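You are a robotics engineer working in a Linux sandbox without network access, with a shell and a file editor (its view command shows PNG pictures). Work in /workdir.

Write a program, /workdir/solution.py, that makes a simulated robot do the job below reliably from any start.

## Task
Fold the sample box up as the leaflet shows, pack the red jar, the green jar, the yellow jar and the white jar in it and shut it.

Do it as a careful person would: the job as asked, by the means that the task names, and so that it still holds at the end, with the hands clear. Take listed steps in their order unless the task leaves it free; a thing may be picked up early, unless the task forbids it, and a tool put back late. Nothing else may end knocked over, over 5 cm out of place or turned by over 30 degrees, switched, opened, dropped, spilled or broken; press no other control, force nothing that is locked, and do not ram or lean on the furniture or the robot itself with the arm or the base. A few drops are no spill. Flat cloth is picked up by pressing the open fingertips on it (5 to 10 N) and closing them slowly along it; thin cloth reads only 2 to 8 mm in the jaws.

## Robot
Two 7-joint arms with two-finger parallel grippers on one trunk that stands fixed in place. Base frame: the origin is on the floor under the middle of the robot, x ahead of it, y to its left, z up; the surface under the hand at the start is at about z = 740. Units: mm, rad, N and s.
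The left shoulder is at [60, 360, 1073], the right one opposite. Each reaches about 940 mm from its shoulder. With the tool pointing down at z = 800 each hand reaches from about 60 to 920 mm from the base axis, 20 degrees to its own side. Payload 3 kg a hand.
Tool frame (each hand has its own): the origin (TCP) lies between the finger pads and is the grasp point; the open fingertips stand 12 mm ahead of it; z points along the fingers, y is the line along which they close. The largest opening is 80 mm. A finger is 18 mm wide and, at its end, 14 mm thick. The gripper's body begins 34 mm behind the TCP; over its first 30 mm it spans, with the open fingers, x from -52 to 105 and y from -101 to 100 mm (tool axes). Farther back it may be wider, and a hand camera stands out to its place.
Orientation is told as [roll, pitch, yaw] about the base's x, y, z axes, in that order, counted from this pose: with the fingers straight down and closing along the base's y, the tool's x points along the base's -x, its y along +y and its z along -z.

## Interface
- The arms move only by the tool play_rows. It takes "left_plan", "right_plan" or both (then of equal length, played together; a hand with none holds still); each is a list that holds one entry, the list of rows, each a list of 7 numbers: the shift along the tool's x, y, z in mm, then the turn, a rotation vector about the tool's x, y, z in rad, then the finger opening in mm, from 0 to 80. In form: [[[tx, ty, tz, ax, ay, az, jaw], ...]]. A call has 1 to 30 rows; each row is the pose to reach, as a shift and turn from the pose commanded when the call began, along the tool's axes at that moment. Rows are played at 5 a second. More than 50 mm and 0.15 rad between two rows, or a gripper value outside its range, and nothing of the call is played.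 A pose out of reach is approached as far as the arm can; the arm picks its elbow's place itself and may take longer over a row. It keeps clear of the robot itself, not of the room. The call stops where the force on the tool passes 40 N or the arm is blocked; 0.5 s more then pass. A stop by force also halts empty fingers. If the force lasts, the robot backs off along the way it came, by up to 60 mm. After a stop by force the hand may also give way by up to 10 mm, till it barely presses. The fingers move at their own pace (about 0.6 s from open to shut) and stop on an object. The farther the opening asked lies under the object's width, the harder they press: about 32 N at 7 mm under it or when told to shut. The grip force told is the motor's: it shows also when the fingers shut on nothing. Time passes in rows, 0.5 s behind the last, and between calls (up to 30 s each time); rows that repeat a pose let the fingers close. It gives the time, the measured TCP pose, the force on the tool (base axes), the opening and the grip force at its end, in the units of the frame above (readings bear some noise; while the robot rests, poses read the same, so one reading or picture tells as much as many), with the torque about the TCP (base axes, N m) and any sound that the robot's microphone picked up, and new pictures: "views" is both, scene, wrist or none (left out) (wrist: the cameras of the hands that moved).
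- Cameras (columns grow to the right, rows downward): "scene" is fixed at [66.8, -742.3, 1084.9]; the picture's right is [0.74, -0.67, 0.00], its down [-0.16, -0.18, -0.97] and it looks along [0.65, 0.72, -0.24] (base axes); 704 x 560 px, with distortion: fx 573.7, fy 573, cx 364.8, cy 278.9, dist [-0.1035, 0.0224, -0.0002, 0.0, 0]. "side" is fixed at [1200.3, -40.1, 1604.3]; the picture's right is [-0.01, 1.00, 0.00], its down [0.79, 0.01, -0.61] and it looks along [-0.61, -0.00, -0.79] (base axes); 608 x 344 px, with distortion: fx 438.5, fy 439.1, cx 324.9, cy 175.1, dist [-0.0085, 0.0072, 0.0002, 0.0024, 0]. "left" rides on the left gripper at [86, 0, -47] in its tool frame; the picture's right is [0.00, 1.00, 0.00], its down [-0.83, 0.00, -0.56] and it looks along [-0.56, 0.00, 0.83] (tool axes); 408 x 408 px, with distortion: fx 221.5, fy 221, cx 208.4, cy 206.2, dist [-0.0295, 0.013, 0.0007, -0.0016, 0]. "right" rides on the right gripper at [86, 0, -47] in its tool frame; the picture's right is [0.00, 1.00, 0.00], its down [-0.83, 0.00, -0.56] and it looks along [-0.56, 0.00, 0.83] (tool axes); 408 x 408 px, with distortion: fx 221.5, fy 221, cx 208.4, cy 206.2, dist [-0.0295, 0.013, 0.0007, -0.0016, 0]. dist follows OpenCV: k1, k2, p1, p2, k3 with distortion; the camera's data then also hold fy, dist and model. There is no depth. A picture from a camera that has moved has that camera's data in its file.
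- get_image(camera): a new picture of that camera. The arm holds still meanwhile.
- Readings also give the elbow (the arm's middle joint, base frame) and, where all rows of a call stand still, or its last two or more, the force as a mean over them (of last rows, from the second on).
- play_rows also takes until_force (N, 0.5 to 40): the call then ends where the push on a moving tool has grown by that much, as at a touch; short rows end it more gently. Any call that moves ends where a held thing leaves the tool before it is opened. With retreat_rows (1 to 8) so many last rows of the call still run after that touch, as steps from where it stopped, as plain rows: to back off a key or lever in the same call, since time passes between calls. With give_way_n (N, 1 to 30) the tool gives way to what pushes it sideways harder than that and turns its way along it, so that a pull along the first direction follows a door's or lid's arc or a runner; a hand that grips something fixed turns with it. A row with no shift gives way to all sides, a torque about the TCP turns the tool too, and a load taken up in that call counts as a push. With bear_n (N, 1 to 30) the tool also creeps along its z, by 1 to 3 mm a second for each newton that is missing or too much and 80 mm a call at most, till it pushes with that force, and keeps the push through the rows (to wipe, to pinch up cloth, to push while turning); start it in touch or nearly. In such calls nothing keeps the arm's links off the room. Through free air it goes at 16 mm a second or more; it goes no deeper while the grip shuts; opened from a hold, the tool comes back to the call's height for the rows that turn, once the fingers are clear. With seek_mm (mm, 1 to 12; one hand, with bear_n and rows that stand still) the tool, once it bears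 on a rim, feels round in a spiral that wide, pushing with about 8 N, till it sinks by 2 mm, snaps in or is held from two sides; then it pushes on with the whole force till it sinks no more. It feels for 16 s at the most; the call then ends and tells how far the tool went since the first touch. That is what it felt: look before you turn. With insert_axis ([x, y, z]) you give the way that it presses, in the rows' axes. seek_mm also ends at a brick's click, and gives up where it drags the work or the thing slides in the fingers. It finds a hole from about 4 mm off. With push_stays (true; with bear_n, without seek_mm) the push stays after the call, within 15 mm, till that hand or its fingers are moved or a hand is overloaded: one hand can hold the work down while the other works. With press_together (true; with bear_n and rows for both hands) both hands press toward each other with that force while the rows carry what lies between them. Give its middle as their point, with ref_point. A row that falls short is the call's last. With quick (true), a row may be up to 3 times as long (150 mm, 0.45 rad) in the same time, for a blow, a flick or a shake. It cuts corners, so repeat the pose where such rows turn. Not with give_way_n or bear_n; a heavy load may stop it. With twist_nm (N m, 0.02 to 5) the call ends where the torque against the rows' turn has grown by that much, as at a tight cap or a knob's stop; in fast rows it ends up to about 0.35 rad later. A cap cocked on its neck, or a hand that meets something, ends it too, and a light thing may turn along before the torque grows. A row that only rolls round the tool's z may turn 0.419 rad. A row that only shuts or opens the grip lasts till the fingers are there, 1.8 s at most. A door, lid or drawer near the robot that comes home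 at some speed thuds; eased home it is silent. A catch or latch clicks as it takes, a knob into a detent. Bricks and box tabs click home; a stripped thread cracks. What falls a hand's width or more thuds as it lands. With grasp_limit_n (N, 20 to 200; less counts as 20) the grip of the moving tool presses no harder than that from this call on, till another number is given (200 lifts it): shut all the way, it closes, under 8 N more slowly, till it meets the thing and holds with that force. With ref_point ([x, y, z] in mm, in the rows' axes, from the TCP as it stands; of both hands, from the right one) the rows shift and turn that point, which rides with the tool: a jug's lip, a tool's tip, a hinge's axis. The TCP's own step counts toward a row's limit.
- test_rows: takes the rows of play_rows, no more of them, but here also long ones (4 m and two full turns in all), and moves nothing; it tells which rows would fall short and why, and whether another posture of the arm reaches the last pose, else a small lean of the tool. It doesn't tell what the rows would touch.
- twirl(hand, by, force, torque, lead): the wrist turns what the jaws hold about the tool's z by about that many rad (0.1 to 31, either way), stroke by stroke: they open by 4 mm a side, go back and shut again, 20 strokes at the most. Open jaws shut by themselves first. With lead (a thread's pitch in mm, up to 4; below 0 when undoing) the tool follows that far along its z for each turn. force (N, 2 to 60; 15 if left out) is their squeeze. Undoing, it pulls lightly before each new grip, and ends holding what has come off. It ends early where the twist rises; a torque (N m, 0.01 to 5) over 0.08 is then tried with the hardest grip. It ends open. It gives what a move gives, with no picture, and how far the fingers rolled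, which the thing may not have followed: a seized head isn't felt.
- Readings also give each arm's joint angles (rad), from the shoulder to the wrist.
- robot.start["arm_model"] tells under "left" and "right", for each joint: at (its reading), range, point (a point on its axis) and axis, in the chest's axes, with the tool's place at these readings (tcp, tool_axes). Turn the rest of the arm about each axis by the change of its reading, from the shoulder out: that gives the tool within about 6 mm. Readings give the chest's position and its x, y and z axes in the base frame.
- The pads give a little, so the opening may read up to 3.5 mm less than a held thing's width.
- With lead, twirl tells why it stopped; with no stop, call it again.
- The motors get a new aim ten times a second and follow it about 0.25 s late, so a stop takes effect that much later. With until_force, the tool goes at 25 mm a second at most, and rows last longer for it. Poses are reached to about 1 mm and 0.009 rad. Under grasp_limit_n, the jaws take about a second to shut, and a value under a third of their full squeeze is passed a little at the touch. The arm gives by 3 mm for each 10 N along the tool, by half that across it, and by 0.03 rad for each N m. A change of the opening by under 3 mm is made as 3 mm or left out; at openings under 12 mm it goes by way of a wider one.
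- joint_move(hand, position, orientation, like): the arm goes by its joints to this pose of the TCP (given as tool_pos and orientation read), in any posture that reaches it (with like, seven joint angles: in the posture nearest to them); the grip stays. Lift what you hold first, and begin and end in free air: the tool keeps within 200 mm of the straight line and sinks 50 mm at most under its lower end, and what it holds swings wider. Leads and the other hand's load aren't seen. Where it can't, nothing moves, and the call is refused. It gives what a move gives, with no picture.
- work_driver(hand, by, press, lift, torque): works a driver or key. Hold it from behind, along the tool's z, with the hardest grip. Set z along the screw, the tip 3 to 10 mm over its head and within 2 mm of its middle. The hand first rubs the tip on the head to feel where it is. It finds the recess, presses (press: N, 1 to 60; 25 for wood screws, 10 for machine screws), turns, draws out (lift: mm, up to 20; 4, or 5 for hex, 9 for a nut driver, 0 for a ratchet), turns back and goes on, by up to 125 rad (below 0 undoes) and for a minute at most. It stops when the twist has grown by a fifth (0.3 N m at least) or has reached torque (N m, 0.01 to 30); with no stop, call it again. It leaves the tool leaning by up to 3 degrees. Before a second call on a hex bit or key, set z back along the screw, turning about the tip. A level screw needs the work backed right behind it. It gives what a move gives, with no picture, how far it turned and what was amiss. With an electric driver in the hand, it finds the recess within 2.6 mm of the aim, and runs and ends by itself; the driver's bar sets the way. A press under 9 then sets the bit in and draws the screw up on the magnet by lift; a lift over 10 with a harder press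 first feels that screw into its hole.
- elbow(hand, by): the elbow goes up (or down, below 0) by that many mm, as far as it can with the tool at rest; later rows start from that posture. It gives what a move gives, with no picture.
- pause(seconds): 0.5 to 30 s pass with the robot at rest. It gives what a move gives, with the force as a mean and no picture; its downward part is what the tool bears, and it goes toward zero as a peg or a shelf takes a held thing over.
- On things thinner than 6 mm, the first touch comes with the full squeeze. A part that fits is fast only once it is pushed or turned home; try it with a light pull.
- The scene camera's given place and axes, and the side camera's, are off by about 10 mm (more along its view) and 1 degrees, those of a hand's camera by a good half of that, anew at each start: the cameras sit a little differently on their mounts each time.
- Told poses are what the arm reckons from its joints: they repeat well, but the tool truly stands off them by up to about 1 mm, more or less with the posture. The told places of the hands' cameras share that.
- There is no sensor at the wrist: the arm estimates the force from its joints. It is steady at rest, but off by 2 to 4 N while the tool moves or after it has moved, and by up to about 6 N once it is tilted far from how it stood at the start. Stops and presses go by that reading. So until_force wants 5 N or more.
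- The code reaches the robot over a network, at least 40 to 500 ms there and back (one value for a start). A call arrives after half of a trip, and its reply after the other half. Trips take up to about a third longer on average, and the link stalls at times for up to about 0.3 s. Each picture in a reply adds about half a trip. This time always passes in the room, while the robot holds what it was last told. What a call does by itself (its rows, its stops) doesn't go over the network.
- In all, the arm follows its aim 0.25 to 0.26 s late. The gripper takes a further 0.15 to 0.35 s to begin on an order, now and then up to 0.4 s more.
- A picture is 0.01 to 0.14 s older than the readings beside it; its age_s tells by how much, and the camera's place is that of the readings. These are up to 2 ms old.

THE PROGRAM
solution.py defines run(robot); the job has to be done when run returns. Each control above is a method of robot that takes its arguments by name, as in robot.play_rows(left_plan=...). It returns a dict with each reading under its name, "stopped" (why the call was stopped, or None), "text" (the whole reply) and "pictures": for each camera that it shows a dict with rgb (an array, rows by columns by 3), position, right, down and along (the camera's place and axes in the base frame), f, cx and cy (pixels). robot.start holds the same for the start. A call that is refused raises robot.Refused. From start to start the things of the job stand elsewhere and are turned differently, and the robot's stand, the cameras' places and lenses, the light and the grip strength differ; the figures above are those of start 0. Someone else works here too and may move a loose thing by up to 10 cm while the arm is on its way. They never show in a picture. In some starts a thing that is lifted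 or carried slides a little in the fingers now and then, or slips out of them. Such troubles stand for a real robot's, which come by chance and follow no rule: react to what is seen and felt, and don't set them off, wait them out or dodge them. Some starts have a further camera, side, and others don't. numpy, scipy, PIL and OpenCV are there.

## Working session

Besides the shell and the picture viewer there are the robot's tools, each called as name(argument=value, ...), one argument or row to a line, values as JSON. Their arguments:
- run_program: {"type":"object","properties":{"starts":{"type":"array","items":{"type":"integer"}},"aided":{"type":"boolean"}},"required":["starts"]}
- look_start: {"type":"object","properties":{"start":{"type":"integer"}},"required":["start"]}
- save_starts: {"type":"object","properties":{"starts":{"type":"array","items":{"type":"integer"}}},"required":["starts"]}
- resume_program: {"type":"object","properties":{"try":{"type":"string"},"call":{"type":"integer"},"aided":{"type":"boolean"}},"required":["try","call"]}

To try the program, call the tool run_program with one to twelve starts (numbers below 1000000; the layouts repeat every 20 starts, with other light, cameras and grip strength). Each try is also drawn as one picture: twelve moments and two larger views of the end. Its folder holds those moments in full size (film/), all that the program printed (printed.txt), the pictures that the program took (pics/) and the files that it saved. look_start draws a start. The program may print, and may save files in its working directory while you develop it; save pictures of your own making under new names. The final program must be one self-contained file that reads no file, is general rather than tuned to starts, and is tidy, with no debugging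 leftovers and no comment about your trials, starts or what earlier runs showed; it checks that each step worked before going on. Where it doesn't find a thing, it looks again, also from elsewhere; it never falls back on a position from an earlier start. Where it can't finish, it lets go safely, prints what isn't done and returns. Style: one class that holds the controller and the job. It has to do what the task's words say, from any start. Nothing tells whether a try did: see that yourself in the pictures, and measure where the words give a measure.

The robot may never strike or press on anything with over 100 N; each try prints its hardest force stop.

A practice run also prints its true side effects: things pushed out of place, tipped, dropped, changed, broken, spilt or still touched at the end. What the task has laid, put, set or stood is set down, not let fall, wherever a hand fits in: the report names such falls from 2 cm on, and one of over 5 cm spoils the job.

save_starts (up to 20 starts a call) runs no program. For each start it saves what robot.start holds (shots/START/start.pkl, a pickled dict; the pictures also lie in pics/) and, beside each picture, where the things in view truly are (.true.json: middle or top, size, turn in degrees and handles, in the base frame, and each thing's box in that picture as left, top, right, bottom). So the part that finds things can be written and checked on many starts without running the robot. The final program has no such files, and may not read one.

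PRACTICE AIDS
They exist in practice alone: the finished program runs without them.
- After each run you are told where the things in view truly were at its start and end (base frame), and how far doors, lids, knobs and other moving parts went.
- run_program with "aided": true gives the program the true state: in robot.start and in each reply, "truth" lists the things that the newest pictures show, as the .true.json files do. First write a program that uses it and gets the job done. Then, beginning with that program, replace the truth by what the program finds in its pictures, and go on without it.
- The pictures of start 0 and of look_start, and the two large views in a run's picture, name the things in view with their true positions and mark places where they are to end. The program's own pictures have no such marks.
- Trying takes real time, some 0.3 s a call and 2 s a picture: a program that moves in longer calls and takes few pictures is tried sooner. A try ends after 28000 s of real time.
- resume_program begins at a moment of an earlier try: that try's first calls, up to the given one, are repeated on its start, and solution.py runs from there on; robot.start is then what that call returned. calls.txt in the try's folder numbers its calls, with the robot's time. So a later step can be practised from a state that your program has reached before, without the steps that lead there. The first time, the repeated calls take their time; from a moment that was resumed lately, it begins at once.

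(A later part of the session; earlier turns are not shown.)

run_program(
  starts=[51,52,53,54,55,56],
)

```text
start 51: the program ran to its end; ended at 897 s after 476 calls; force stops 1, the hardest at 40 N; side effects: none; picture: runs/074_start51/film.png
truly, at the start (base frame, mm): sample box middle [631.0, -44.0, 741.0], turned 153.0 degrees; red jar middle [652.0, 232.0, 755.0], turned 1.0 degrees; sample box inside top [631.0, -45.0, 743.0], turned 153.0 degrees; green jar middle [766.0, 241.0, 755.0], turned -53.0 degrees; yellow jar middle [740.0, 176.0, 755.0], turned 172.0 degrees; white jar middle [565.0, 218.0, 755.0], turned -131.0 degrees; sample box right back ear middle [484.0, -84.0, 741.0], turned to 0.0 degrees (shut 90.0, open 0.0); sample box back wall middle [585.0, -136.0, 741.0], turned to -0.0 degrees (shut 90.0, open 0.0); sample box right lid wing middle [447.0, -180.0, 741.0], turned to 0.0 degrees (shut 90.0, open 0.0); sample box lid middle [540.0, -223.0, 741.0], turned to 0.0 degrees (shut 90.0, open 0.0); sample box right side middle [531.0, 8.0, 741.0], turned to -0.0 degrees (shut 90.0, open 0.0); sample box left back ear middle [686.0, -186.0, 741.0], turned to 0.0 degrees (shut 90.0, open 0.0); sample box left lid wing middle [630.0, -272.0, 741.0], turned to 0.0 degrees (shut 90.0, open 0.0); sample box right front ear middle [577.0, 99.0, 741.0], turned to -0.0 degrees (shut 90.0, open 0.0); sample box lid flap middle [498.0, -306.0, 741.0], turned to 0.0 degrees (shut 90.0, open 0.0); sample box left side middle [732.0, -95.0, 741.0], turned to -0.0 degrees (shut 90.0, open 0.0)
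truly, at the end (base frame, mm): sample box middle [571.0, -70.0, 741.0], turned -180.0 degrees; red jar middle [603.0, -99.0, 758.0], turned -11.0 degrees; sample box inside top [571.0, -72.0, 743.0], turned -180.0 degrees; green jar middle [539.0, -95.0, 758.0], turned -62.0 degrees; yellow jar middle [603.0, -48.0, 758.0], turned 163.0 degrees; white jar middle [538.0, -48.0, 758.0], turned -141.0 degrees; sample box wall top middle [570.0, 3.0, 795.0], turned to 88.6 degrees (shut 90.0, open 0.0); sample box lid flap middle [570.0, -5.0, 777.0], turned to 88.6 degrees (shut 90.0, open 0.0); sample box front wall middle [570.0, 6.0, 768.0], turned to 89.5 degrees (shut 90.0, open 0.0); sample box inner wall middle [570.0, -1.0, 769.0], turned to 90.6 degrees (shut 90.0, open 0.0); sample box lid middle [571.0, -78.0, 796.0], turned to 90.9 degrees (shut 90.0, open 0.0); sample box left front ear middle [628.0, 3.0, 768.0], turned to 89.6 degrees (shut 90.0, open 0.0); sample box right front ear middle [513.0, 3.0, 768.0], turned to 89.6 degrees (shut 90.0, open 0.0); sample box left lid wing middle [652.0, -74.0, 776.0], turned to 92.6 degrees (shut 90.0, open 0.0); sample box right lid wing middle [489.0, -74.0, 776.0], turned to 92.0 degrees (shut 90.0, open 0.0); sample box left side middle [657.0, -70.0, 768.0], turned to 89.2 degrees (shut 90.0, open 0.0)
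truly, parts that move: sample box right back ear turns from 90 (shut) to 0 (open) degrees: 0 at the start, 0 to 150.1 on the way, 89.4 at the end; sample box back wall turns from 90 (shut) to 0 (open) degrees: -0 at the start, -0.4 to 90.5 on the way, 87.5 at the end; sample box right lid wing turns from 90 (shut) to 0 (open) degrees: 0 at the start, 0 to 156.3 on the way, 92 at the end; sample box lid turns from 90 (shut) to 0 (open) degrees: 0 at the start, -0.2 to 91 on the way, 90.9 at the end; sample box right side turns from 90 (shut) to 0 (open) degrees: -0 at the start, -0 to 133.6 on the way, 89.1 at the end; sample box left back ear turns from 90 (shut) to 0 (open) degrees: 0 at the start, -0.4 to 144.2 on the way, 89.4 at the end; sample box left lid wing turns from 90 (shut) to 0 (open) degrees: 0 at the start, 0 to 157.3 on the way, 92.6 at the end; sample box right front ear turns from 90 (shut) to 0 (open) degrees: -0 at the start, -0.1 to 149.9 on the way, 89.6 at the end
fold the near wing: a hand ran into something
The box is folded, packed and shut.

start 52: the program ran to its end; ended at 1138 s after 556 calls; force stops 2, the hardest at 40 N; side effects: none; picture: runs/074_start52/film.png
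truly, at the start (base frame, mm): sample box middle [456.0, -41.0, 741.0], turned -153.0 degrees; red jar middle [440.0, 215.0, 755.0], turned 89.0 degrees; sample box inside top [457.0, -42.0, 743.0], turned -153.0 degrees; green jar middle [477.0, 291.0, 755.0], turned -154.0 degrees; yellow jar middle [627.0, 243.0, 755.0], turned 164.0 degrees; white jar middle [506.0, 169.0, 755.0], turned -151.0 degrees; sample box left side middle [556.0, 11.0, 741.0], turned to -0.0 degrees (shut 90.0, open 0.0); sample box back wall middle [503.0, -133.0, 741.0], turned to -0.0 degrees (shut 90.0, open 0.0); sample box front wall middle [408.0, 51.0, 741.0], turned to -0.0 degrees (shut 90.0, open 0.0); sample box left back ear middle [603.0, -80.0, 741.0], turned to 0.0 degrees (shut 90.0, open 0.0); sample box right side middle [355.0, -93.0, 741.0], turned to -0.0 degrees (shut 90.0, open 0.0); sample box left front ear middle [509.0, 102.0, 741.0], turned to -0.0 degrees (shut 90.0, open 0.0); sample box wall top middle [395.0, 77.0, 741.0], turned to -0.0 degrees (shut 90.0, open 0.0); sample box right back ear middle [403.0, -184.0, 741.0], turned to 0.0 degrees (shut 90.0, open 0.0); sample box inner wall middle [381.0, 104.0, 741.0], turned to -0.0 degrees (shut 90.0, open 0.0); sample box right front ear middle [308.0, -2.0, 741.0], turned to -0.0 degrees (shut 90.0, open 0.0)
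truly, at the end (base frame, mm): sample box middle [531.0, -101.0, 741.0], turned 179.0 degrees; red jar middle [562.0, -128.0, 758.0], turned 78.0 degrees; sample box inside top [531.0, -103.0, 743.0], turned 179.0 degrees; green jar middle [498.0, -126.0, 758.0], turned -166.0 degrees; yellow jar middle [564.0, -80.0, 758.0], turned 153.0 degrees; white jar middle [500.0, -78.0, 758.0], turned -162.0 degrees; sample box wall top middle [533.0, -27.0, 795.0], turned to 88.5 degrees (shut 90.0, open 0.0); sample box lid flap middle [532.0, -35.0, 773.0], turned to 88.5 degrees (shut 90.0, open 0.0); sample box front wall middle [533.0, -24.0, 768.0], turned to 89.5 degrees (shut 90.0, open 0.0); sample box inner wall middle [532.0, -31.0, 769.0], turned to 90.7 degrees (shut 90.0, open 0.0); sample box right front ear middle [475.0, -26.0, 768.0], turned to 89.6 degrees (shut 90.0, open 0.0); sample box left front ear middle [590.0, -29.0, 768.0], turned to 89.6 degrees (shut 90.0, open 0.0); sample box lid middle [531.0, -107.0, 795.0], turned to 91.4 degrees (shut 90.0, open 0.0); sample box right lid wing middle [450.0, -102.0, 775.0], turned to 93.0 degrees (shut 90.0, open 0.0); sample box left lid wing middle [612.0, -106.0, 775.0], turned to 92.6 degrees (shut 90.0, open 0.0); sample box right side middle [444.0, -99.0, 768.0], turned to 89.2 degrees (shut 90.0, open 0.0)
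truly, parts that move: sample box left side turns from 90 (shut) to 0 (open) degrees: -0 at the start, -0 to 133.5 on the way, 89.1 at the end; sample box back wall turns from 90 (shut) to 0 (open) degrees: -0 at the start, -0.3 to 90.5 on the way, 88.4 at the end; sample box front wall turns from 90 (shut) to 0 (open) degrees: -0 at the start, -0.7 to 91 on the way, 89.5 at the end; sample box left back ear turns from 90 (shut) to 0 (open) degrees: 0 at the start, 0 to 145.2 on the way, 89.5 at the end; sample box right side turns from 90 (shut) to 0 (open) degrees: -0 at the start, -0 to 130.5 on the way, 89.2 at the end; sample box left front ear turns from 90 (shut) to 0 (open) degrees: -0 at the start, -0 to 144.9 on the way, 89.6 at the end; sample box wall top turns from 90 (shut) to 0 (open) degrees: -0 at the start, -0.4 to 96.3 on the way, 88.5 at the end; sample box right back ear turns from 90 (shut) to 0 (open) degrees: 0 at the start, 0 to 146.6 on the way, 89.5 at the end
lift the near side: a hand ran into something
fold the far wing: a panel's edge was not felt
The box is folded, packed and shut.

start 53: the program ran to its end; ended at 1203 s after 502 calls; force stops 0; side effects: none; picture: runs/074_start53/film.png
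truly, at the start (base frame, mm): sample box middle [635.0, -113.0, 741.0], turned 151.0 degrees; red jar middle [763.0, 224.0, 755.0], turned 170.0 degrees; sample box inside top [634.0, -114.0, 743.0], turned 151.0 degrees; green jar middle [744.0, 118.0, 755.0], turned -105.0 degrees; yellow jar middle [580.0, 111.0, 755.0], turned 119.0 degrees; white jar middle [574.0, 303.0, 755.0], turned 40.0 degrees; sample box back wall middle [585.0, -203.0, 741.0], turned to -0.0 degrees (shut 90.0, open 0.0); sample box lid middle [537.0, -288.0, 741.0], turned to 0.0 degrees (shut 90.0, open 0.0); sample box left back ear middle [684.0, -258.0, 741.0], turned to 0.0 degrees (shut 90.0, open 0.0); sample box right back ear middle [486.0, -147.0, 741.0], turned to 0.0 degrees (shut 90.0, open 0.0); sample box left lid wing middle [624.0, -341.0, 741.0], turned to 0.0 degrees (shut 90.0, open 0.0); sample box right lid wing middle [446.0, -241.0, 741.0], turned to 0.0 degrees (shut 90.0, open 0.0); sample box right front ear middle [587.0, 32.0, 741.0], turned to -0.0 degrees (shut 90.0, open 0.0); sample box lid flap middle [491.0, -370.0, 741.0], turned to 0.0 degrees (shut 90.0, open 0.0); sample box left side middle [734.0, -168.0, 741.0], turned to -0.0 degrees (shut 90.0, open 0.0); sample box right side middle [537.0, -57.0, 741.0], turned to -0.0 degrees (shut 90.0, open 0.0)
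truly, at the end (base frame, mm): sample box middle [567.0, -74.0, 741.0], turned -179.0 degrees; red jar middle [600.0, -99.0, 758.0], turned 161.0 degrees; sample box inside top [567.0, -76.0, 743.0], turned -179.0 degrees; green jar middle [536.0, -100.0, 758.0], turned -114.0 degrees; yellow jar middle [599.0, -51.0, 758.0], turned 109.0 degrees; white jar middle [535.0, -52.0, 758.0], turned 32.0 degrees; sample box wall top middle [566.0, 0.0, 795.0], turned to 89.0 degrees (shut 90.0, open 0.0); sample box lid flap middle [566.0, -9.0, 773.0], turned to 87.4 degrees (shut 90.0, open 0.0); sample box front wall middle [566.0, 3.0, 768.0], turned to 89.5 degrees (shut 90.0, open 0.0); sample box inner wall middle [566.0, -4.0, 768.0], turned to 90.3 degrees (shut 90.0, open 0.0); sample box left front ear middle [624.0, 1.0, 768.0], turned to 89.6 degrees (shut 90.0, open 0.0); sample box right front ear middle [509.0, -1.0, 768.0], turned to 89.6 degrees (shut 90.0, open 0.0); sample box lid middle [568.0, -81.0, 795.0], turned to 92.3 degrees (shut 90.0, open 0.0); sample box left lid wing middle [649.0, -76.0, 774.0], turned to 92.6 degrees (shut 90.0, open 0.0); sample box right lid wing middle [486.0, -79.0, 774.0], turned to 90.3 degrees (shut 90.0, open 0.0); sample box left side middle [654.0, -72.0, 768.0], turned to 89.3 degrees (shut 90.0, open 0.0)
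truly, parts that move: sample box back wall turns from 90 (shut) to 0 (open) degrees: -0 at the start, -1.7 to 90.5 on the way, 87.6 at the end; sample box lid turns from 90 (shut) to 0 (open) degrees: 0 at the start, -0.2 to 92.3 on the way, 92.3 at the end; sample box left back ear turns from 90 (shut) to 0 (open) degrees: 0 at the start, -0.3 to 146 on the way, 89.4 at the end; sample box right back ear turns from 90 (shut) to 0 (open) degrees: 0 at the start, 0 to 150.6 on the way, 89.4 at the end; sample box left lid wing turns from 90 (shut) to 0 (open) degrees: 0 at the start, 0 to 156.7 on the way, 92.6 at the end; sample box right lid wing turns from 90 (shut) to 0 (open) degrees: 0 at the start, 0 to 152.7 on the way, 90.3 at the end; sample box right front ear turns from 90 (shut) to 0 (open) degrees: -0 at the start, -0.1 to 148 on the way, 89.6 at the end; sample box lid flap turns from 90 (shut) to 0 (open) degrees: 0 at the start, 0 to 123.7 on the way, 87.4 at the end
The box is folded, packed and shut.

start 54: the program ran to its end; ended at 879 s after 469 calls; force stops 0; side effects: none; picture: runs/074_start54/film.png
truly, at the start (base frame, mm): sample box middle [560.0, -85.0, 741.0], turned -149.0 degrees; red jar middle [680.0, 245.0, 755.0], turned 152.0 degrees; sample box inside top [560.0, -87.0, 743.0], turned -149.0 degrees; green jar middle [580.0, 147.0, 755.0], turned 163.0 degrees; yellow jar middle [476.0, 247.0, 755.0], turned -89.0 degrees; white jar middle [558.0, 260.0, 755.0], turned -69.0 degrees; sample box back wall middle [613.0, -173.0, 741.0], turned to -0.0 degrees (shut 90.0, open 0.0); sample box left back ear middle [709.0, -114.0, 741.0], turned to 0.0 degrees (shut 90.0, open 0.0); sample box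 lid middle [664.0, -257.0, 741.0], turned to 0.0 degrees (shut 90.0, open 0.0); sample box left side middle [656.0, -26.0, 741.0], turned to -0.0 degrees (shut 90.0, open 0.0); sample box left lid wing middle [753.0, -207.0, 741.0], turned to 0.0 degrees (shut 90.0, open 0.0); sample box right back ear middle [516.0, -231.0, 741.0], turned to 0.0 degrees (shut 90.0, open 0.0); sample box right side middle [463.0, -144.0, 741.0], turned to -0.0 degrees (shut 90.0, open 0.0); sample box right lid wing middle [578.0, -313.0, 741.0], turned to 0.0 degrees (shut 90.0, open 0.0); sample box front wall middle [506.0, 3.0, 741.0], turned to -0.0 degrees (shut 90.0, open 0.0); box leaflet middle [921.0, -55.0, 873.0], turned -99.0 degrees
truly, at the end (base frame, mm): sample box middle [520.0, -114.0, 741.0], turned -179.0 degrees; red jar middle [551.0, -140.0, 758.0], turned 144.0 degrees; sample box inside top [520.0, -116.0, 743.0], turned -179.0 degrees; green jar middle [487.0, -141.0, 758.0], turned 154.0 degrees; yellow jar middle [550.0, -90.0, 758.0], turned -98.0 degrees; white jar middle [486.0, -91.0, 758.0], turned -78.0 degrees; sample box wall top middle [519.0, -40.0, 794.0], turned to 91.1 degrees (shut 90.0, open 0.0); sample box front wall middle [519.0, -37.0, 768.0], turned to 89.5 degrees (shut 90.0, open 0.0); sample box lid flap middle [519.0, -49.0, 771.0], turned to 87.4 degrees (shut 90.0, open 0.0); sample box inner wall middle [519.0, -44.0, 768.0], turned to 88.1 degrees (shut 90.0, open 0.0); sample box right front ear middle [461.0, -42.0, 768.0], turned to 89.6 degrees (shut 90.0, open 0.0); sample box left front ear middle [576.0, -39.0, 768.0], turned to 89.6 degrees (shut 90.0, open 0.0); sample box lid middle [520.0, -121.0, 794.0], turned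 to 92.4 degrees (shut 90.0, open 0.0); sample box left lid wing middle [601.0, -116.0, 773.0], turned to 92.6 degrees (shut 90.0, open 0.0); sample box right lid wing middle [438.0, -119.0, 773.0], turned to 90.7 degrees (shut 90.0, open 0.0); sample box right side middle [433.0, -116.0, 768.0], turned to 89.4 degrees (shut 90.0, open 0.0)
truly, parts that move: sample box back wall turns from 90 (shut) to 0 (open) degrees: -0 at the start, -0.7 to 90.5 on the way, 88.2 at the end; sample box left back ear turns from 90 (shut) to 0 (open) degrees: 0 at the start, 0 to 148.8 on the way, 89.5 at the end; sample box lid turns from 90 (shut) to 0 (open) degrees: 0 at the start, -0.2 to 92.4 on the way, 92.4 at the end; sample box left side turns from 90 (shut) to 0 (open) degrees: -0 at the start, -0 to 134.1 on the way, 89.2 at the end; sample box left lid wing turns from 90 (shut) to 0 (open) degrees: 0 at the start, 0 to 157.4 on the way, 92.6 at the end; sample box right back ear turns from 90 (shut) to 0 (open) degrees: 0 at the start, -0.5 to 150.7 on the way, 89.5 at the end; sample box right side turns from 90 (shut) to 0 (open) degrees: -0 at the start, -0 to 131.3 on the way, 89.4 at the end; sample box right lid wing turns from 90 (shut) to 0 (open) degrees: 0 at the start, 0 to 154.1 on the way, 90.7 at the end
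The box is folded, packed and shut.

start 55: the program ran to its end; ended at 993 s after 470 calls; force stops 0; side effects: none; picture: runs/074_start55/film.png
truly, at the start (base frame, mm): sample box middle [579.0, -238.0, 741.0], turned -180.0 degrees; red jar middle [521.0, 209.0, 755.0], turned 123.0 degrees; sample box inside top [579.0, -240.0, 743.0], turned -180.0 degrees; green jar middle [452.0, 32.0, 755.0], turned 45.0 degrees; yellow jar middle [689.0, 46.0, 755.0], turned -128.0 degrees; white jar middle [623.0, 246.0, 755.0], turned -38.0 degrees; sample box right side middle [466.0, -239.0, 741.0], turned to -0.0 degrees (shut 90.0, open 0.0); sample box back wall middle [580.0, -341.0, 741.0], turned to -0.0 degrees (shut 90.0, open 0.0); sample box front wall middle [578.0, -135.0, 741.0], turned to -0.0 degrees (shut 90.0, open 0.0); sample box right back ear middle [467.0, -341.0, 741.0], turned to 0.0 degrees (shut 90.0, open 0.0); sample box right front ear middle [465.0, -136.0, 741.0], turned to -0.0 degrees (shut 90.0, open 0.0); sample box wall top middle [578.0, -105.0, 741.0], turned to -0.0 degrees (shut 90.0, open 0.0); sample box left side middle [692.0, -237.0, 741.0], turned to -0.0 degrees (shut 90.0, open 0.0); sample box inner wall middle [577.0, -75.0, 741.0], turned to -0.0 degrees (shut 90.0, open 0.0); sample box left back ear middle [693.0, -339.0, 741.0], turned to 0.0 degrees (shut 90.0, open 0.0); sample box left front ear middle [691.0, -134.0, 741.0], turned to -0.0 degrees (shut 90.0, open 0.0)
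truly, at the end (base frame, mm): sample box middle [518.0, -116.0, 741.0], turned -179.0 degrees; red jar middle [549.0, -142.0, 758.0], turned 114.0 degrees; sample box inside top [518.0, -118.0, 743.0], turned -179.0 degrees; green jar middle [486.0, -142.0, 758.0], turned 35.0 degrees; yellow jar middle [550.0, -93.0, 758.0], turned -138.0 degrees; white jar middle [486.0, -93.0, 758.0], turned -47.0 degrees; sample box wall top middle [517.0, -43.0, 794.0], turned to 90.7 degrees (shut 90.0, open 0.0); sample box lid flap middle [517.0, -51.0, 777.0], turned to 88.6 degrees (shut 90.0, open 0.0); sample box front wall middle [517.0, -40.0, 768.0], turned to 89.5 degrees (shut 90.0, open 0.0); sample box inner wall middle [517.0, -47.0, 768.0], turned to 88.5 degrees (shut 90.0, open 0.0); sample box lid middle [518.0, -124.0, 797.0], turned to 90.8 degrees (shut 90.0, open 0.0); sample box right front ear middle [460.0, -44.0, 768.0], turned to 89.6 degrees (shut 90.0, open 0.0); sample box left front ear middle [575.0, -42.0, 768.0], turned to 89.6 degrees (shut 90.0, open 0.0); sample box right lid wing middle [437.0, -121.0, 776.0], turned to 91.1 degrees (shut 90.0, open 0.0); sample box left lid wing middle [599.0, -119.0, 776.0], turned to 92.5 degrees (shut 90.0, open 0.0); sample box right side middle [431.0, -118.0, 768.0], turned to 89.2 degrees (shut 90.0, open 0.0)
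truly, parts that move: sample box right side turns from 90 (shut) to 0 (open) degrees: -0 at the start, -0 to 131.6 on the way, 89.2 at the end; sample box back wall turns from 90 (shut) to 0 (open) degrees: -0 at the start, -2.3 to 90.5 on the way, 87.5 at the end; sample box front wall turns from 90 (shut) to 0 (open) degrees: -0 at the start, -0.8 to 91.1 on the way, 89.5 at the end; sample box right back ear turns from 90 (shut) to 0 (open) degrees: 0 at the start, -0.3 to 150.2 on the way, 89.4 at the end; sample box right front ear turns from 90 (shut) to 0 (open) degrees: -0 at the start, -0 to 147.1 on the way, 89.6 at the end; sample box wall top turns from 90 (shut) to 0 (open) degrees: -0 at the start, -0.4 to 96.7 on the way, 90.7 at the end; sample box left side turns from 90 (shut) to 0 (open) degrees: -0 at the start, -0 to 134.4 on the way, 89.2 at the end; sample box inner wall turns from 90 (shut) to 0 (open) degrees: -0 at the start, -0.9 to 104.1 on the way, 88.5 at the end
The box is folded, packed and shut.

start 56: the program ran to its end; ended at 922 s after 464 calls; force stops 0; side effects: none; picture: runs/074_start56/film.png
truly, at the start (base frame, mm): sample box middle [620.0, -8.0, 741.0], turned 179.0 degrees; red jar middle [430.0, 247.0, 755.0], turned -174.0 degrees; sample box inside top [620.0, -10.0, 743.0], turned 179.0 degrees; green jar middle [505.0, 216.0, 755.0], turned -179.0 degrees; yellow jar middle [624.0, 235.0, 755.0], turned -15.0 degrees; white jar middle [727.0, 222.0, 755.0], turned 96.0 degrees; sample box right back ear middle [506.0, -109.0, 741.0], turned to 0.0 degrees (shut 90.0, open 0.0); sample box back wall middle [619.0, -112.0, 741.0], turned to -0.0 degrees (shut 90.0, open 0.0);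 sample box right lid wing middle [515.0, -211.0, 741.0], turned to 0.0 degrees (shut 90.0, open 0.0); sample box right side middle [507.0, -7.0, 741.0], turned to -0.0 degrees (shut 90.0, open 0.0); sample box lid middle [617.0, -210.0, 741.0], turned to 0.0 degrees (shut 90.0, open 0.0); sample box inner wall middle [622.0, 154.0, 741.0], turned to -0.0 degrees (shut 90.0, open 0.0); sample box right front ear middle [509.0, 96.0, 741.0], turned to -0.0 degrees (shut 90.0, open 0.0); sample box wall top middle [622.0, 125.0, 741.0], turned to -0.0 degrees (shut 90.0, open 0.0); sample box front wall middle [622.0, 95.0, 741.0], turned to -0.0 degrees (shut 90.0, open 0.0); sample box left back ear middle [732.0, -112.0, 741.0], turned to 0.0 degrees (shut 90.0, open 0.0)
truly, at the end (base frame, mm): sample box middle [526.0, -58.0, 741.0], turned 179.0 degrees; red jar middle [561.0, -87.0, 758.0], turned 171.0 degrees; sample box inside top [526.0, -59.0, 743.0], turned 179.0 degrees; green jar middle [495.0, -84.0, 758.0], turned 169.0 degrees; yellow jar middle [561.0, -37.0, 758.0], turned -26.0 degrees; white jar middle [497.0, -34.0, 758.0], turned 84.0 degrees; sample box wall top middle [527.0, 16.0, 795.0], turned to 89.8 degrees (shut 90.0, open 0.0); sample box lid flap middle [527.0, 7.0, 776.0], turned to 88.5 degrees (shut 90.0, open 0.0); sample box front wall middle [527.0, 19.0, 768.0], turned to 89.5 degrees (shut 90.0, open 0.0); sample box inner wall middle [527.0, 12.0, 768.0], turned to 89.5 degrees (shut 90.0, open 0.0); sample box lid middle [526.0, -65.0, 796.0], turned to 91.1 degrees (shut 90.0, open 0.0); sample box left front ear middle [585.0, 14.0, 768.0], turned to 89.6 degrees (shut 90.0, open 0.0); sample box right front ear middle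 [470.0, 17.0, 768.0], turned to 89.6 degrees (shut 90.0, open 0.0); sample box left lid wing middle [607.0, -63.0, 776.0], turned to 92.2 degrees (shut 90.0, open 0.0); sample box right lid wing middle [444.0, -59.0, 776.0], turned to 92.1 degrees (shut 90.0, open 0.0); sample box left side middle [613.0, -60.0, 768.0], turned to 89.2 degrees (shut 90.0, open 0.0)
truly, parts that move: sample box right back ear turns from 90 (shut) to 0 (open) degrees: 0 at the start, -0.1 to 146.7 on the way, 89.4 at the end; sample box back wall turns from 90 (shut) to 0 (open) degrees: -0 at the start, -0.2 to 90.5 on the way, 87.5 at the end; sample box right lid wing turns from 90 (shut) to 0 (open) degrees: 0 at the start, 0 to 156.4 on the way, 92.1 at the end; sample box right side turns from 90 (shut) to 0 (open) degrees: -0 at the start, -0 to 132.4 on the way, 89.2 at the end; sample box lid turns from 90 (shut) to 0 (open) degrees: 0 at the start, -0.2 to 91.2 on the way, 91.1 at the end; sample box inner wall turns from 90 (shut) to 0 (open) degrees: -0 at the start, -1.2 to 109.3 on the way, 89.5 at the end; sample box right front ear turns from 90 (shut) to 0 (open) degrees: -0 at the start, -0 to 146.4 on the way, 89.6 at the end; sample box wall top turns from 90 (shut) to 0 (open) degrees: -0 at the start, -0.4 to 96.7 on the way, 89.8 at the end
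The box is folded, packed and shut.
```

```bash
cd /workdir && dev/S 074 | grep -v '^ *$' | sed -E 's/fs=7[0-9] ns=7[0-9] [nf][bf]e=[0-9]+; //g' | cut -c1-520; python3 -c "
import cv2
a=cv2.imread('start0/pics/000_scene.png'); print(a.shape)
"; ls runs/074_start54/pics | head; ls runs/074_start54/film
```

```text
## 074_start51 qmin 0.79 err [0. 0. 0.] max [0 0 0]
    q0.96 (630,-45,153) edge 452 jars r(652,231) g(767,240) y(739,175) w(565,218) >(567,-90,180) ns=24; >(567,-90,180) fs=31; fs=79; ns=76; nbe=84; nfe=81; fbe=84; ffe=78; E(-187,30) (12,2) q0.95 *click, click* >(567,-75,180) fw=93; 
  [314] stop play<rise<perch<look stopped in row 2 (left hand): the force on the tool passed its limit at 40 N (the re
    nw=92; 
  [314] TROUBLE a hand ran into something
    nw=92; fla=66; red green yellow white bac=89 lid=90; END 476 897s
## 074_start52 qmin 0.8 err [0. 0. 0.] max [0 0 0]
    q0.91 (456,-41,207) edge 300 jars r(440,214) g(478,291) y(626,244) w(506,169) >(520,-96,180) 
  [20] stop play<slide<slide<make_room stopped in row 6 (left hand): the force on the tool passed its limit at 40 N (
    >(520,-96,180) >(520,-96,180) 
  [75] stop play<rise<perch<look stopped in row 2 (right hand): the force on the tool passed its limit at 40 N (the r
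    ns=32; 
  [75] TROUBLE a hand ran into something
    ns=25; >(449,-97,180) fs=30; >(465,-99,180) fs=77; >(520,-99,180) ns=77; nbe=87; nfe=84; fbe=84; ffe=81; E(-186,31) (12,2) q0.87 *click, click* 
  [310] TROUBLE a panel's edge was not felt
    fw=-1; 
  [316] AGAIN fold the far wing 1: fw=3; 
  [344] AGAIN fold the far wing 2: fw=93; nw=92; fla=69; red green yellow white bac=86 lid=90; END 556 1137s
## 074_start53 qmin 0.91 err [0. 0. 0.] max [0 0 0]
    q0.98 (635,-113,150) edge 452 jars r(764,222) g(746,117) y(580,111) w(575,302) >(540,-154,180) green yellow >(567,-130,180) ns=27; fs=36; fs=79; ns=78; nbe=87; nfe=84; fbe=84; ffe=84; E(-186,31) (12,2) q0.96 *click, click* >(567,-75,180) fw=93; nw=90; fla=70; red green yellow white bac=85 lid=91; END 502 1201s
## 074_start54 qmin 0.8 err [0. 0. 0.] max [0 0 0]
    q0.96 (559,-84,211) edge 400 jars r(678,246) g(578,148) y(476,248) w(556,261) >(520,-117,180) >(520,-120,180) ns=33; fs=30; fs=79; ns=76; nbe=87; nfe=87; fbe=87; ffe=84; E(-187,30) (12,2) q0.95 *click, click* fw=93; >(520,-117,180) nw=92; fla=72; red green yellow white bac=86 lid=90; END 469 879s
## 074_start55 qmin 0.89 err [0. 0. 0.] max [0 0 0]
    q0.98 (579,-238,180) edge 400 jars r(522,208) g(454,32) y(687,44) w(623,244) green >(520,-205,180) ns=34; fs=36; fs=79; ns=78; nbe=87; nfe=84; fbe=84; ffe=84; E(-187,30) (12,2) q0.93 *click, click* >(520,-117,180) fw=93; nw=92; fla=70; red green yellow white bac=85 lid=90; END 470 992s
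## 074_start56 qmin 0.93 err [0. 0. 0.] max [0 0 0]
    q0.97 (620,-8,179) edge 400 jars r(429,244) g(504,216) y(621,234) w(726,223) >(520,-55,180) ns=33; >(520,-55,180) fs=31; fs=78; ns=78; nbe=84; nfe=84; fbe=87; ffe=84; E(-187,29) (11,2) q1.00 *click, click* fw=92; nw=92; fla=72; red green yellow white bac=86 lid=90; END 464 922s
(560, 704, 3)
000_left.json
000_left.png
000_right.json
000_right.png
000_scene.json
000_scene.png
000_side.json
000_side.png
002_left.json
002_left.png
00_0s.png
01_40s.png
02_64s.png
03_107s.png
04_154s.png
05_200s.png
06_281s.png
07_350s.png
08_494s.png
09_676s.png
10_752s.png
11_879s.png
```

View /workdir/runs/074_start54/film.png

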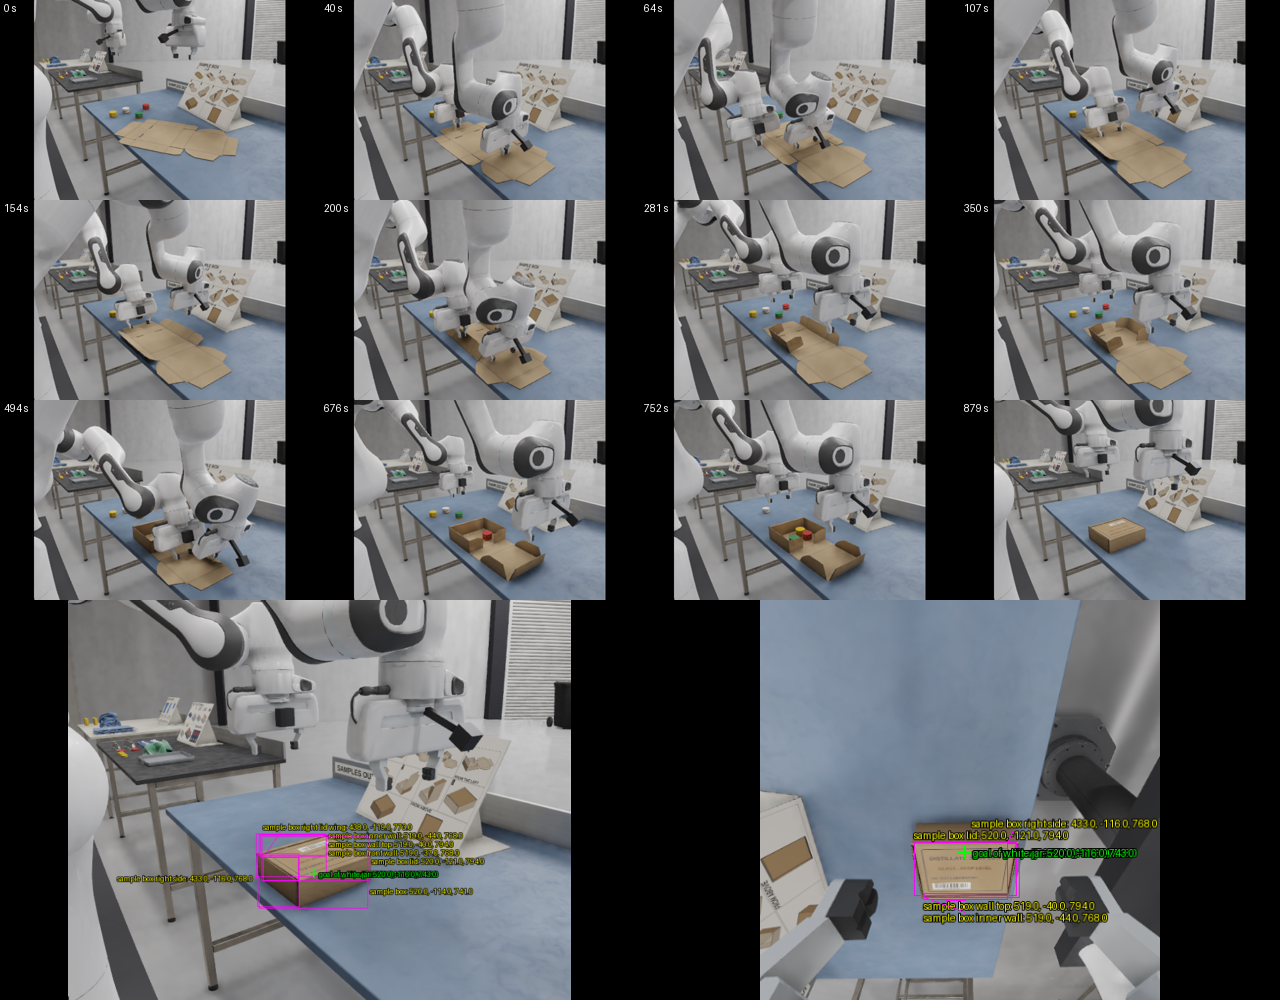

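```bash
cd /workdir && sed -n '300,318p' runs/074_start51/trace.txt | cut -c1-250; echo; sed -n '56,78p' runs/074_start52/trace.txt | cut -c1-250; echo;  sed -n '297,345p' runs/074_start52/trace.txt | grep -v get_image | cut -c1-210
```

```text
300 540.6 play_rows play<touch<find_edge L(-1.9,158.7,17.3)F(4,-3,22)w50q0.4 R(138.1,238.4,15.7)F(2,1,1)w0q0.7 stopped in row 13 (right hand): the force on the tool changed by as much as was asked; the 
301 541.9 play_rows play<touch<find_edge L(-2.4,158.8,17.3)F(3,-3,22)w50q0.4 R(137.6,238.4,16.1)F(1,1,-0)w0q0.7 stopped in row 4 (right hand): the force on the tool changed by as much as was asked; the  
302 543.1 play_rows play<lift_edge<crease L(-3.2,159.0,17.4)F(1,-1,22)w50q0.4 R(135.7,239.0,15.9)F(9,3,2)w0q0.7  
303 549.2 play_rows play<lift_edge<crease L(-4.3,158.7,17.2)F(-2,0,21)w50q0.4 R(125.6,238.9,40.4)F(10,5,2)w0q0.7  
304 550.4 play_rows play<lift_edge<crease L(-4.3,158.7,17.2)F(-2,0,21)w50q0.4 R(144.8,238.7,44.0)F(1,1,-1)w0q0.8  
305 551.4 play_rows play<bend<crease L(-1.4,158.6,17.2)F(-3,1,20)w50q0.4 R(148.3,238.8,89.4)F(1,0,0)w0q1.0  
306 552.4 play_rows play<bend<crease L(-1.3,158.6,17.2)F(-2,1,22)w50q0.4 R(148.2,238.4,36.7)F(1,1,-1)w0q0.8  
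307 553.5 play_rows play<bend<crease L(-1.3,158.6,17.1)F(1,-1,23)w50q0.4 R(148.5,238.2,16.7)F(1,1,1)w0q0.8  
308 556.9 play_rows play<touch<bend L(-1.3,158.6,17.1)F(1,-1,23)w50q0.4 R(136.6,238.3,16.9)F(4,2,2)w0q0.7 stopped in row 13 (right hand): the force on the tool changed by as much as was asked; the 
309 558.6 play_rows play<touch<bend L(-1.4,158.6,17.1)F(0,-1,22)w50q0.4 R(136.2,238.4,16.6)F(5,2,2)w0q0.7 stopped in row 3 (right hand): the force on the tool changed by as much as was asked; the  
310 564.2 play_rows play<bend<crease L(-1.9,158.6,17.2)F(-1,-0,23)w50q0.4 R(62.5,237.9,30.3)F(4,-2,3)w0q0.6  
311 571.7 pause wait<bend<crease<fold_wing<a L(-1.9,158.6,17.2)F(-1,0,22)w50q0.4 R(62.3,238.0,30.2)F(3,-1,3)w0q0.6  
312 573.5 play_rows play<bend<crease L(-1.9,158.7,17.2)F(-1,-0,22)w50q0.4 R(107.1,238.7,45.4)F(0,1,1)w0q0.7  
313 574.5 play_rows play<bend<crease L(-1.9,158.7,17.2)F(-2,1,22)w50q0.4 R(113.0,238.7,90.4)F(0,1,0)w0q0.9  
314 575.4 play_rows play<rise<perch<look L(-0.3,157.6,18.0)F(2,0,-1)w50q0.4 R(113.2,237.7,96.0)F(2,0,1)w0q0.9 stopped in row 2 (left hand): the force on the tool passed its limit at 40 N (the readings 
315 577.1 play_rows play<let_go<let_go L(-0.5,143.8,70.2)F(2,2,-1)w50q0.5 R(113.2,238.4,95.3)F(2,0,-0)w0q0.9  
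316 578.9 play_rows play<let_go<let_go L(-0.7,144.2,70.0)F(2,3,-1)w50q0.5 R(113.0,253.0,147.5)F(1,0,0)w0q0.9  
317 580.2 play_rows play<rise<perch<look L(-1.0,143.9,151.0)F(1,2,-1)w50q0.5 R(113.2,253.7,150.9)F(1,0,0)w0q0.9  
318 583.2 play_rows play<perch<look<look L(-0.9,-129.5,151.7)F(2,2,-1)w80q0.4 R(0.4,244.9,152.5)F(2,1,-0)w80q0.7  

56 86.2 play_rows play<start_side<a L(150.0,-112.4,111.7)F(-1,-2,-1)w0q0.7 R(-0.2,59.1,16.5)F(4,2,22)w80q0.4  
57 87.4 play_rows play<crease<start_side L(149.8,-57.0,96.7)F(1,-1,-0)w0q0.5 R(-0.3,59.0,16.5)F(5,1,23)w80q0.4  
58 88.7 play_rows play<settle<find_edge L(161.5,-48.4,32.9)F(1,-1,-0)w0q0.3 R(-0.4,59.0,16.5)F(5,2,23)w80q0.4  
59 90.3 play_rows play<settle<find_edge L(162.0,-48.6,16.8)F(-1,-2,-0)w0q0.3 R(-0.4,59.0,16.5)F(5,2,22)w80q0.4  
60 92.0 play_rows play<find_edge<lift_edge L(162.6,-48.4,15.5)F(-1,-0,0)w0q0.3 R(-0.5,59.0,16.5)F(4,2,22)w80q0.4  
61 95.3 play_rows play<touch<find_edge L(151.1,-48.9,14.8)F(3,-0,0)w0q0.3 R(-0.6,59.1,16.5)F(4,2,23)w80q0.4 stopped in row 13 (left hand): the force on the tool changed by as much as was asked; the  
62 96.9 play_rows play<touch<find_edge L(150.1,-48.9,15.1)F(2,-0,-2)w0q0.3 R(-1.2,59.2,16.8)F(2,2,22)w80q0.4 stopped in row 4 (left hand): the force on the tool changed by as much as was asked; the c 
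63 98.2 play_rows play<lift_edge<crease L(148.5,-49.0,14.6)F(7,-0,-0)w0q0.3 R(-1.9,59.4,16.7)F(0,1,21)w80q0.4  
64 104.6 play_rows play<lift_edge<crease L(136.8,-49.1,43.1)F(8,-3,0)w0q0.4 R(-3.9,59.9,16.8)F(-4,3,22)w80q0.4  
65 106.0 play_rows play<lift_edge<crease L(155.1,-48.7,47.7)F(-1,-0,-0)w0q0.4 R(-3.9,59.9,16.8)F(-4,2,21)w80q0.4  
66 107.1 play_rows play<bend<crease L(159.9,-49.0,88.2)F(1,0,-2)w0q0.5 R(-0.0,59.1,16.7)F(-4,3,21)w80q0.4  
67 108.2 play_rows play<bend<crease L(160.0,-48.4,35.7)F(0,-1,2)w0q0.3 R(-0.0,59.1,16.7)F(-2,2,23)w80q0.4  
68 109.6 play_rows play<bend<crease L(160.1,-48.6,15.0)F(0,1,3)w0q0.3 R(-0.0,59.1,16.8)F(-3,2,22)w80q0.4  
69 112.2 play_rows play<touch<bend L(151.5,-48.7,15.1)F(2,-1,-1)w0q0.3 R(-0.0,59.0,16.8)F(-3,2,22)w80q0.4 stopped in row 9 (left hand): the force on the tool changed by as much as was asked; the c 
70 114.1 play_rows play<touch<bend L(148.3,-49.2,15.4)F(6,-1,0)w0q0.3 R(-0.0,59.0,16.8)F(-4,2,22)w80q0.4  
71 116.7 play_rows play<bend<crease L(127.2,-48.9,48.2)F(7,-0,-2)w0q0.4 R(-0.0,59.0,16.8)F(-4,2,22)w80q0.4  
72 121.4 pause wait<bend<crease<start_side<a L(127.1,-48.9,48.3)F(7,-0,-2)w0q0.4 R(-0.0,59.0,16.8)F(-4,2,22)w80q0.4  
73 123.4 play_rows play<bend<crease L(146.1,-48.9,25.5)F(1,-1,4)w0q0.3 R(-0.1,59.0,16.8)F(-4,2,21)w80q0.4  
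74 124.5 play_rows play<bend<crease L(151.0,-48.7,69.5)F(1,-2,1)w0q0.4 R(-0.0,59.0,16.8)F(-4,2,20)w80q0.4  
75 125.6 play_rows play<rise<perch<look L(152.0,-48.8,73.0)F(1,-1,0)w0q0.5 R(1.1,58.0,17.6)F(-1,-1,-0)w80q0.4 stopped in row 2 (right hand): the force on the tool passed its limit at 40 N (the reading 
76 127.5 play_rows play<let_go<let_go L(151.5,-58.3,125.5)F(1,2,-2)w0q0.7 R(0.4,59.1,17.2)F(-2,0,-1)w80q0.4  
77 129.7 play_rows play<let_go<let_go L(151.5,-58.1,125.9)F(0,1,0)w0q0.7 R(1.1,72.1,69.5)F(-1,2,-0)w80q0.4  
78 131.2 play_rows play<rise<perch<look L(151.1,-58.3,150.2)F(-0,1,-1)w0q0.7 R(1.2,72.3,151.8)F(-1,0,0)w80q0.4  

298 572.4 play_rows play<hold<hold_lid L(-0.3,156.3,40.5)F(2,-1,-1)w50q0.4 R(1.2,246.1,152.2)F(-0,-0,-0)w80q0.3  
300 573.9 play_rows play<hold<hold_lid L(-0.2,156.7,18.9)F(1,-1,1)w50q0.3 R(1.2,246.1,152.1)F(-0,-0,-1)w80q0.3  
301 576.2 play_rows play<hold<hold_lid L(-0.3,156.4,17.0)F(2,-2,2)w50q0.3 R(1.2,246.1,152.1)F(-0,-0,-1)w80q0.3 stopped in row 8 (left hand): the force on the tool changed by as much as was asked; the c 
302 577.8 play_rows play<hold<hold_lid L(-0.3,156.4,17.0)F(2,-1,4)w50q0.3 R(1.2,246.1,152.1)F(-0,-0,-1)w80q0.3  
303 579.6 play_rows play<press<hold L(-0.7,156.9,16.6)F(8,-6,22)w50q0.3 R(1.5,245.9,152.4)F(-0,-0,-1)w80q0.3  
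304 581.7 play_rows play<crease<fold_wing L(-0.7,157.0,16.6)F(9,-6,22)w50q0.3 R(-136.9,248.9,97.1)F(-1,0,-0)w0q0.4  
305 583.2 play_rows play<settle<find_edge L(-0.7,157.0,16.6)F(8,-6,22)w50q0.3 R(-148.9,240.2,34.6)F(-2,-0,-0)w0q0.4  
306 584.7 play_rows play<settle<find_edge L(-0.7,157.0,16.6)F(8,-6,22)w50q0.3 R(-149.6,238.3,16.8)F(-3,-1,-0)w0q0.4  
307 586.1 play_rows play<find_edge<lift_edge L(-0.8,157.1,16.6)F(8,-6,22)w50q0.3 R(-149.6,239.1,16.1)F(-3,-0,-0)w0q0.4  
308 589.6 play_rows play<touch<find_edge L(-0.6,157.4,16.6)F(8,-6,22)w50q0.4 R(-139.2,240.2,17.2)F(-4,-0,-0)w0q0.4 stopped in row 13 (right hand): the force on the tool changed by as much as was asked; the 
309 591.2 play_rows play<touch<find_edge L(-0.6,157.4,16.6)F(7,-5,21)w50q0.4 R(-137.3,239.7,16.6)F(1,-1,2)w0q0.4 stopped in row 4 (right hand): the force on the tool changed by as much as was asked; the  
310 592.7 play_rows play<touch<find_edge L(-0.7,157.4,16.6)F(7,-5,21)w50q0.4 R(-135.3,239.4,17.2)F(-3,-1,1)w0q0.4  
311 594.7 play_rows play<let_go<let_go L(-0.2,142.9,57.2)F(2,-0,-3)w50q0.4 R(-135.1,239.3,17.0)F(-1,-1,2)w0q0.4  
312 596.6 play_rows play<let_go<let_go L(-0.3,143.0,57.1)F(1,-0,-3)w50q0.4 R(-134.9,255.3,68.0)F(-0,-1,-1)w0q0.4  
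313 598.1 play_rows play<rise<perch<look L(-0.9,142.6,138.3)F(-1,1,-1)w50q0.4 R(-135.4,255.1,149.2)F(-0,-1,-0)w0q0.4  
314 600.6 play_rows play<perch<look<look L(0.0,-130.0,152.4)F(0,-0,-0)w80q0.4 R(-0.1,245.8,153.7)F(-1,-0,0)w80q0.4  
317 604.7 play_rows play<hold<hold_lid L(0.2,157.4,43.0)F(-1,-2,2)w50q0.4 R(0.0,246.1,153.7)F(-1,-0,-1)w80q0.4  
319 606.2 play_rows play<hold<hold_lid L(-0.1,157.7,21.6)F(1,-0,0)w50q0.4 R(-0.1,246.1,153.6)F(-1,-0,-1)w80q0.4  
320 609.3 play_rows play<hold<hold_lid L(0.1,157.0,17.0)F(-0,-1,3)w50q0.4 R(-0.1,246.1,153.6)F(-1,-0,-1)w80q0.4 stopped in row 12 (left hand): the force on the tool changed by as much as was asked; the  
321 610.9 play_rows play<hold<hold_lid L(-0.0,157.1,16.9)F(-0,-1,5)w50q0.4 R(-0.1,246.1,153.6)F(-1,-1,-1)w80q0.4  
322 612.6 play_rows play<press<hold L(-1.0,158.2,16.5)F(6,-5,22)w50q0.4 R(0.2,245.9,153.9)F(-1,-0,-1)w80q0.4  
323 614.2 play_rows play<crease<fold_wing L(-1.0,158.3,16.5)F(6,-6,22)w50q0.4 R(-137.1,247.4,98.6)F(-1,1,-1)w0q0.4  
324 615.6 play_rows play<settle<find_edge L(-1.1,158.3,16.5)F(6,-5,21)w50q0.4 R(-149.4,238.4,35.8)F(-1,0,-1)w0q0.4  
325 617.4 play_rows play<settle<find_edge L(-1.1,158.3,16.5)F(6,-5,22)w50q0.4 R(-149.3,238.3,17.2)F(-1,0,-1)w0q0.4  
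326 619.1 play_rows play<find_edge<lift_edge L(-1.1,158.3,16.5)F(6,-5,22)w50q0.4 R(-149.6,238.9,16.0)F(-1,0,-1)w0q0.4  
327 622.4 play_rows play<touch<find_edge L(-1.0,158.6,16.5)F(5,-5,22)w50q0.4 R(-139.7,239.4,16.7)F(-3,2,-2)w0q0.4 stopped in row 13 (right hand): the force on the tool changed by as much as was asked; the 
328 624.1 play_rows play<touch<find_edge L(-1.0,158.6,16.5)F(5,-5,22)w50q0.4 R(-139.6,239.4,16.8)F(-4,2,-1)w0q0.4 stopped in row 4 (right hand): the force on the tool changed by as much as was asked; the  
329 625.4 play_rows play<lift_edge<crease L(-0.8,158.7,16.4)F(7,-5,22)w50q0.4 R(-138.3,239.8,17.4)F(-11,3,-2)w0q0.4  
330 631.8 play_rows play<lift_edge<crease L(-0.4,158.5,16.8)F(7,-5,22)w50q0.4 R(-124.2,238.9,39.9)F(-1,1,-2)w0q0.4  
331 633.2 play_rows play<lift_edge<crease L(-0.4,158.5,16.7)F(7,-5,22)w50q0.4 R(-146.9,238.6,44.0)F(-1,0,-1)w0q0.4  
332 634.4 play_rows play<bend<crease L(-1.0,158.2,16.7)F(6,-5,22)w50q0.4 R(-148.2,238.2,89.2)F(-0,-0,-1)w0q0.4  
333 635.5 play_rows play<bend<crease L(-1.0,158.2,16.8)F(7,-4,22)w50q0.4 R(-148.5,238.4,36.4)F(-1,0,-1)w0q0.4  
334 636.8 play_rows play<bend<crease L(-1.1,158.2,16.8)F(7,-5,22)w50q0.4 R(-148.4,238.6,16.7)F(-1,0,1)w0q0.4  
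335 639.7 play_rows play<touch<bend L(-1.1,158.3,16.8)F(7,-5,22)w50q0.4 R(-139.4,238.4,17.0)F(-4,-0,0)w0q0.4 stopped in row 11 (right hand): the force on the tool changed by as much as was asked; the 
336 641.5 play_rows play<touch<bend L(-1.0,158.4,16.8)F(7,-4,22)w50q0.4 R(-139.1,238.5,16.7)F(-4,-0,0)w0q0.4 stopped in row 5 (right hand): the force on the tool changed by as much as was asked; the  
337 647.3 play_rows play<bend<crease L(-0.4,158.9,16.7)F(6,-4,21)w50q0.4 R(-65.9,238.5,29.5)F(-1,1,0)w0q0.5  
338 655.0 pause wait<bend<crease<fold_wing<a L(-0.5,158.9,16.7)F(6,-4,21)w50q0.4 R(-66.2,238.5,29.7)F(-2,0,0)w0q0.5  
339 657.0 play_rows play<bend<crease L(-0.5,158.9,16.7)F(6,-4,22)w50q0.4 R(-110.7,238.6,44.9)F(-0,-1,-1)w0q0.5  
340 658.2 play_rows play<bend<crease L(-0.6,158.9,16.6)F(6,-5,22)w50q0.4 R(-116.7,238.5,90.2)F(-2,-2,-1)w0q0.5  
341 660.0 play_rows play<rise<perch<look L(-1.1,157.2,139.2)F(3,-1,-1)w50q0.4 R(-117.2,238.6,151.1)F(-1,0,-1)w0q0.5  
342 662.5 play_rows play<perch<look<look L(0.2,-129.7,152.3)F(3,-1,0)w80q0.4 R(-1.2,244.4,152.5)F(-1,1,-0)w80q0.4  
345 666.6 play_rows play<hold<hold_lid L(-0.1,158.4,42.7)F(2,-3,-0)w50q0.4 R(-2.7,243.7,152.5)F(-1,2,-0)w80q0.4  
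```

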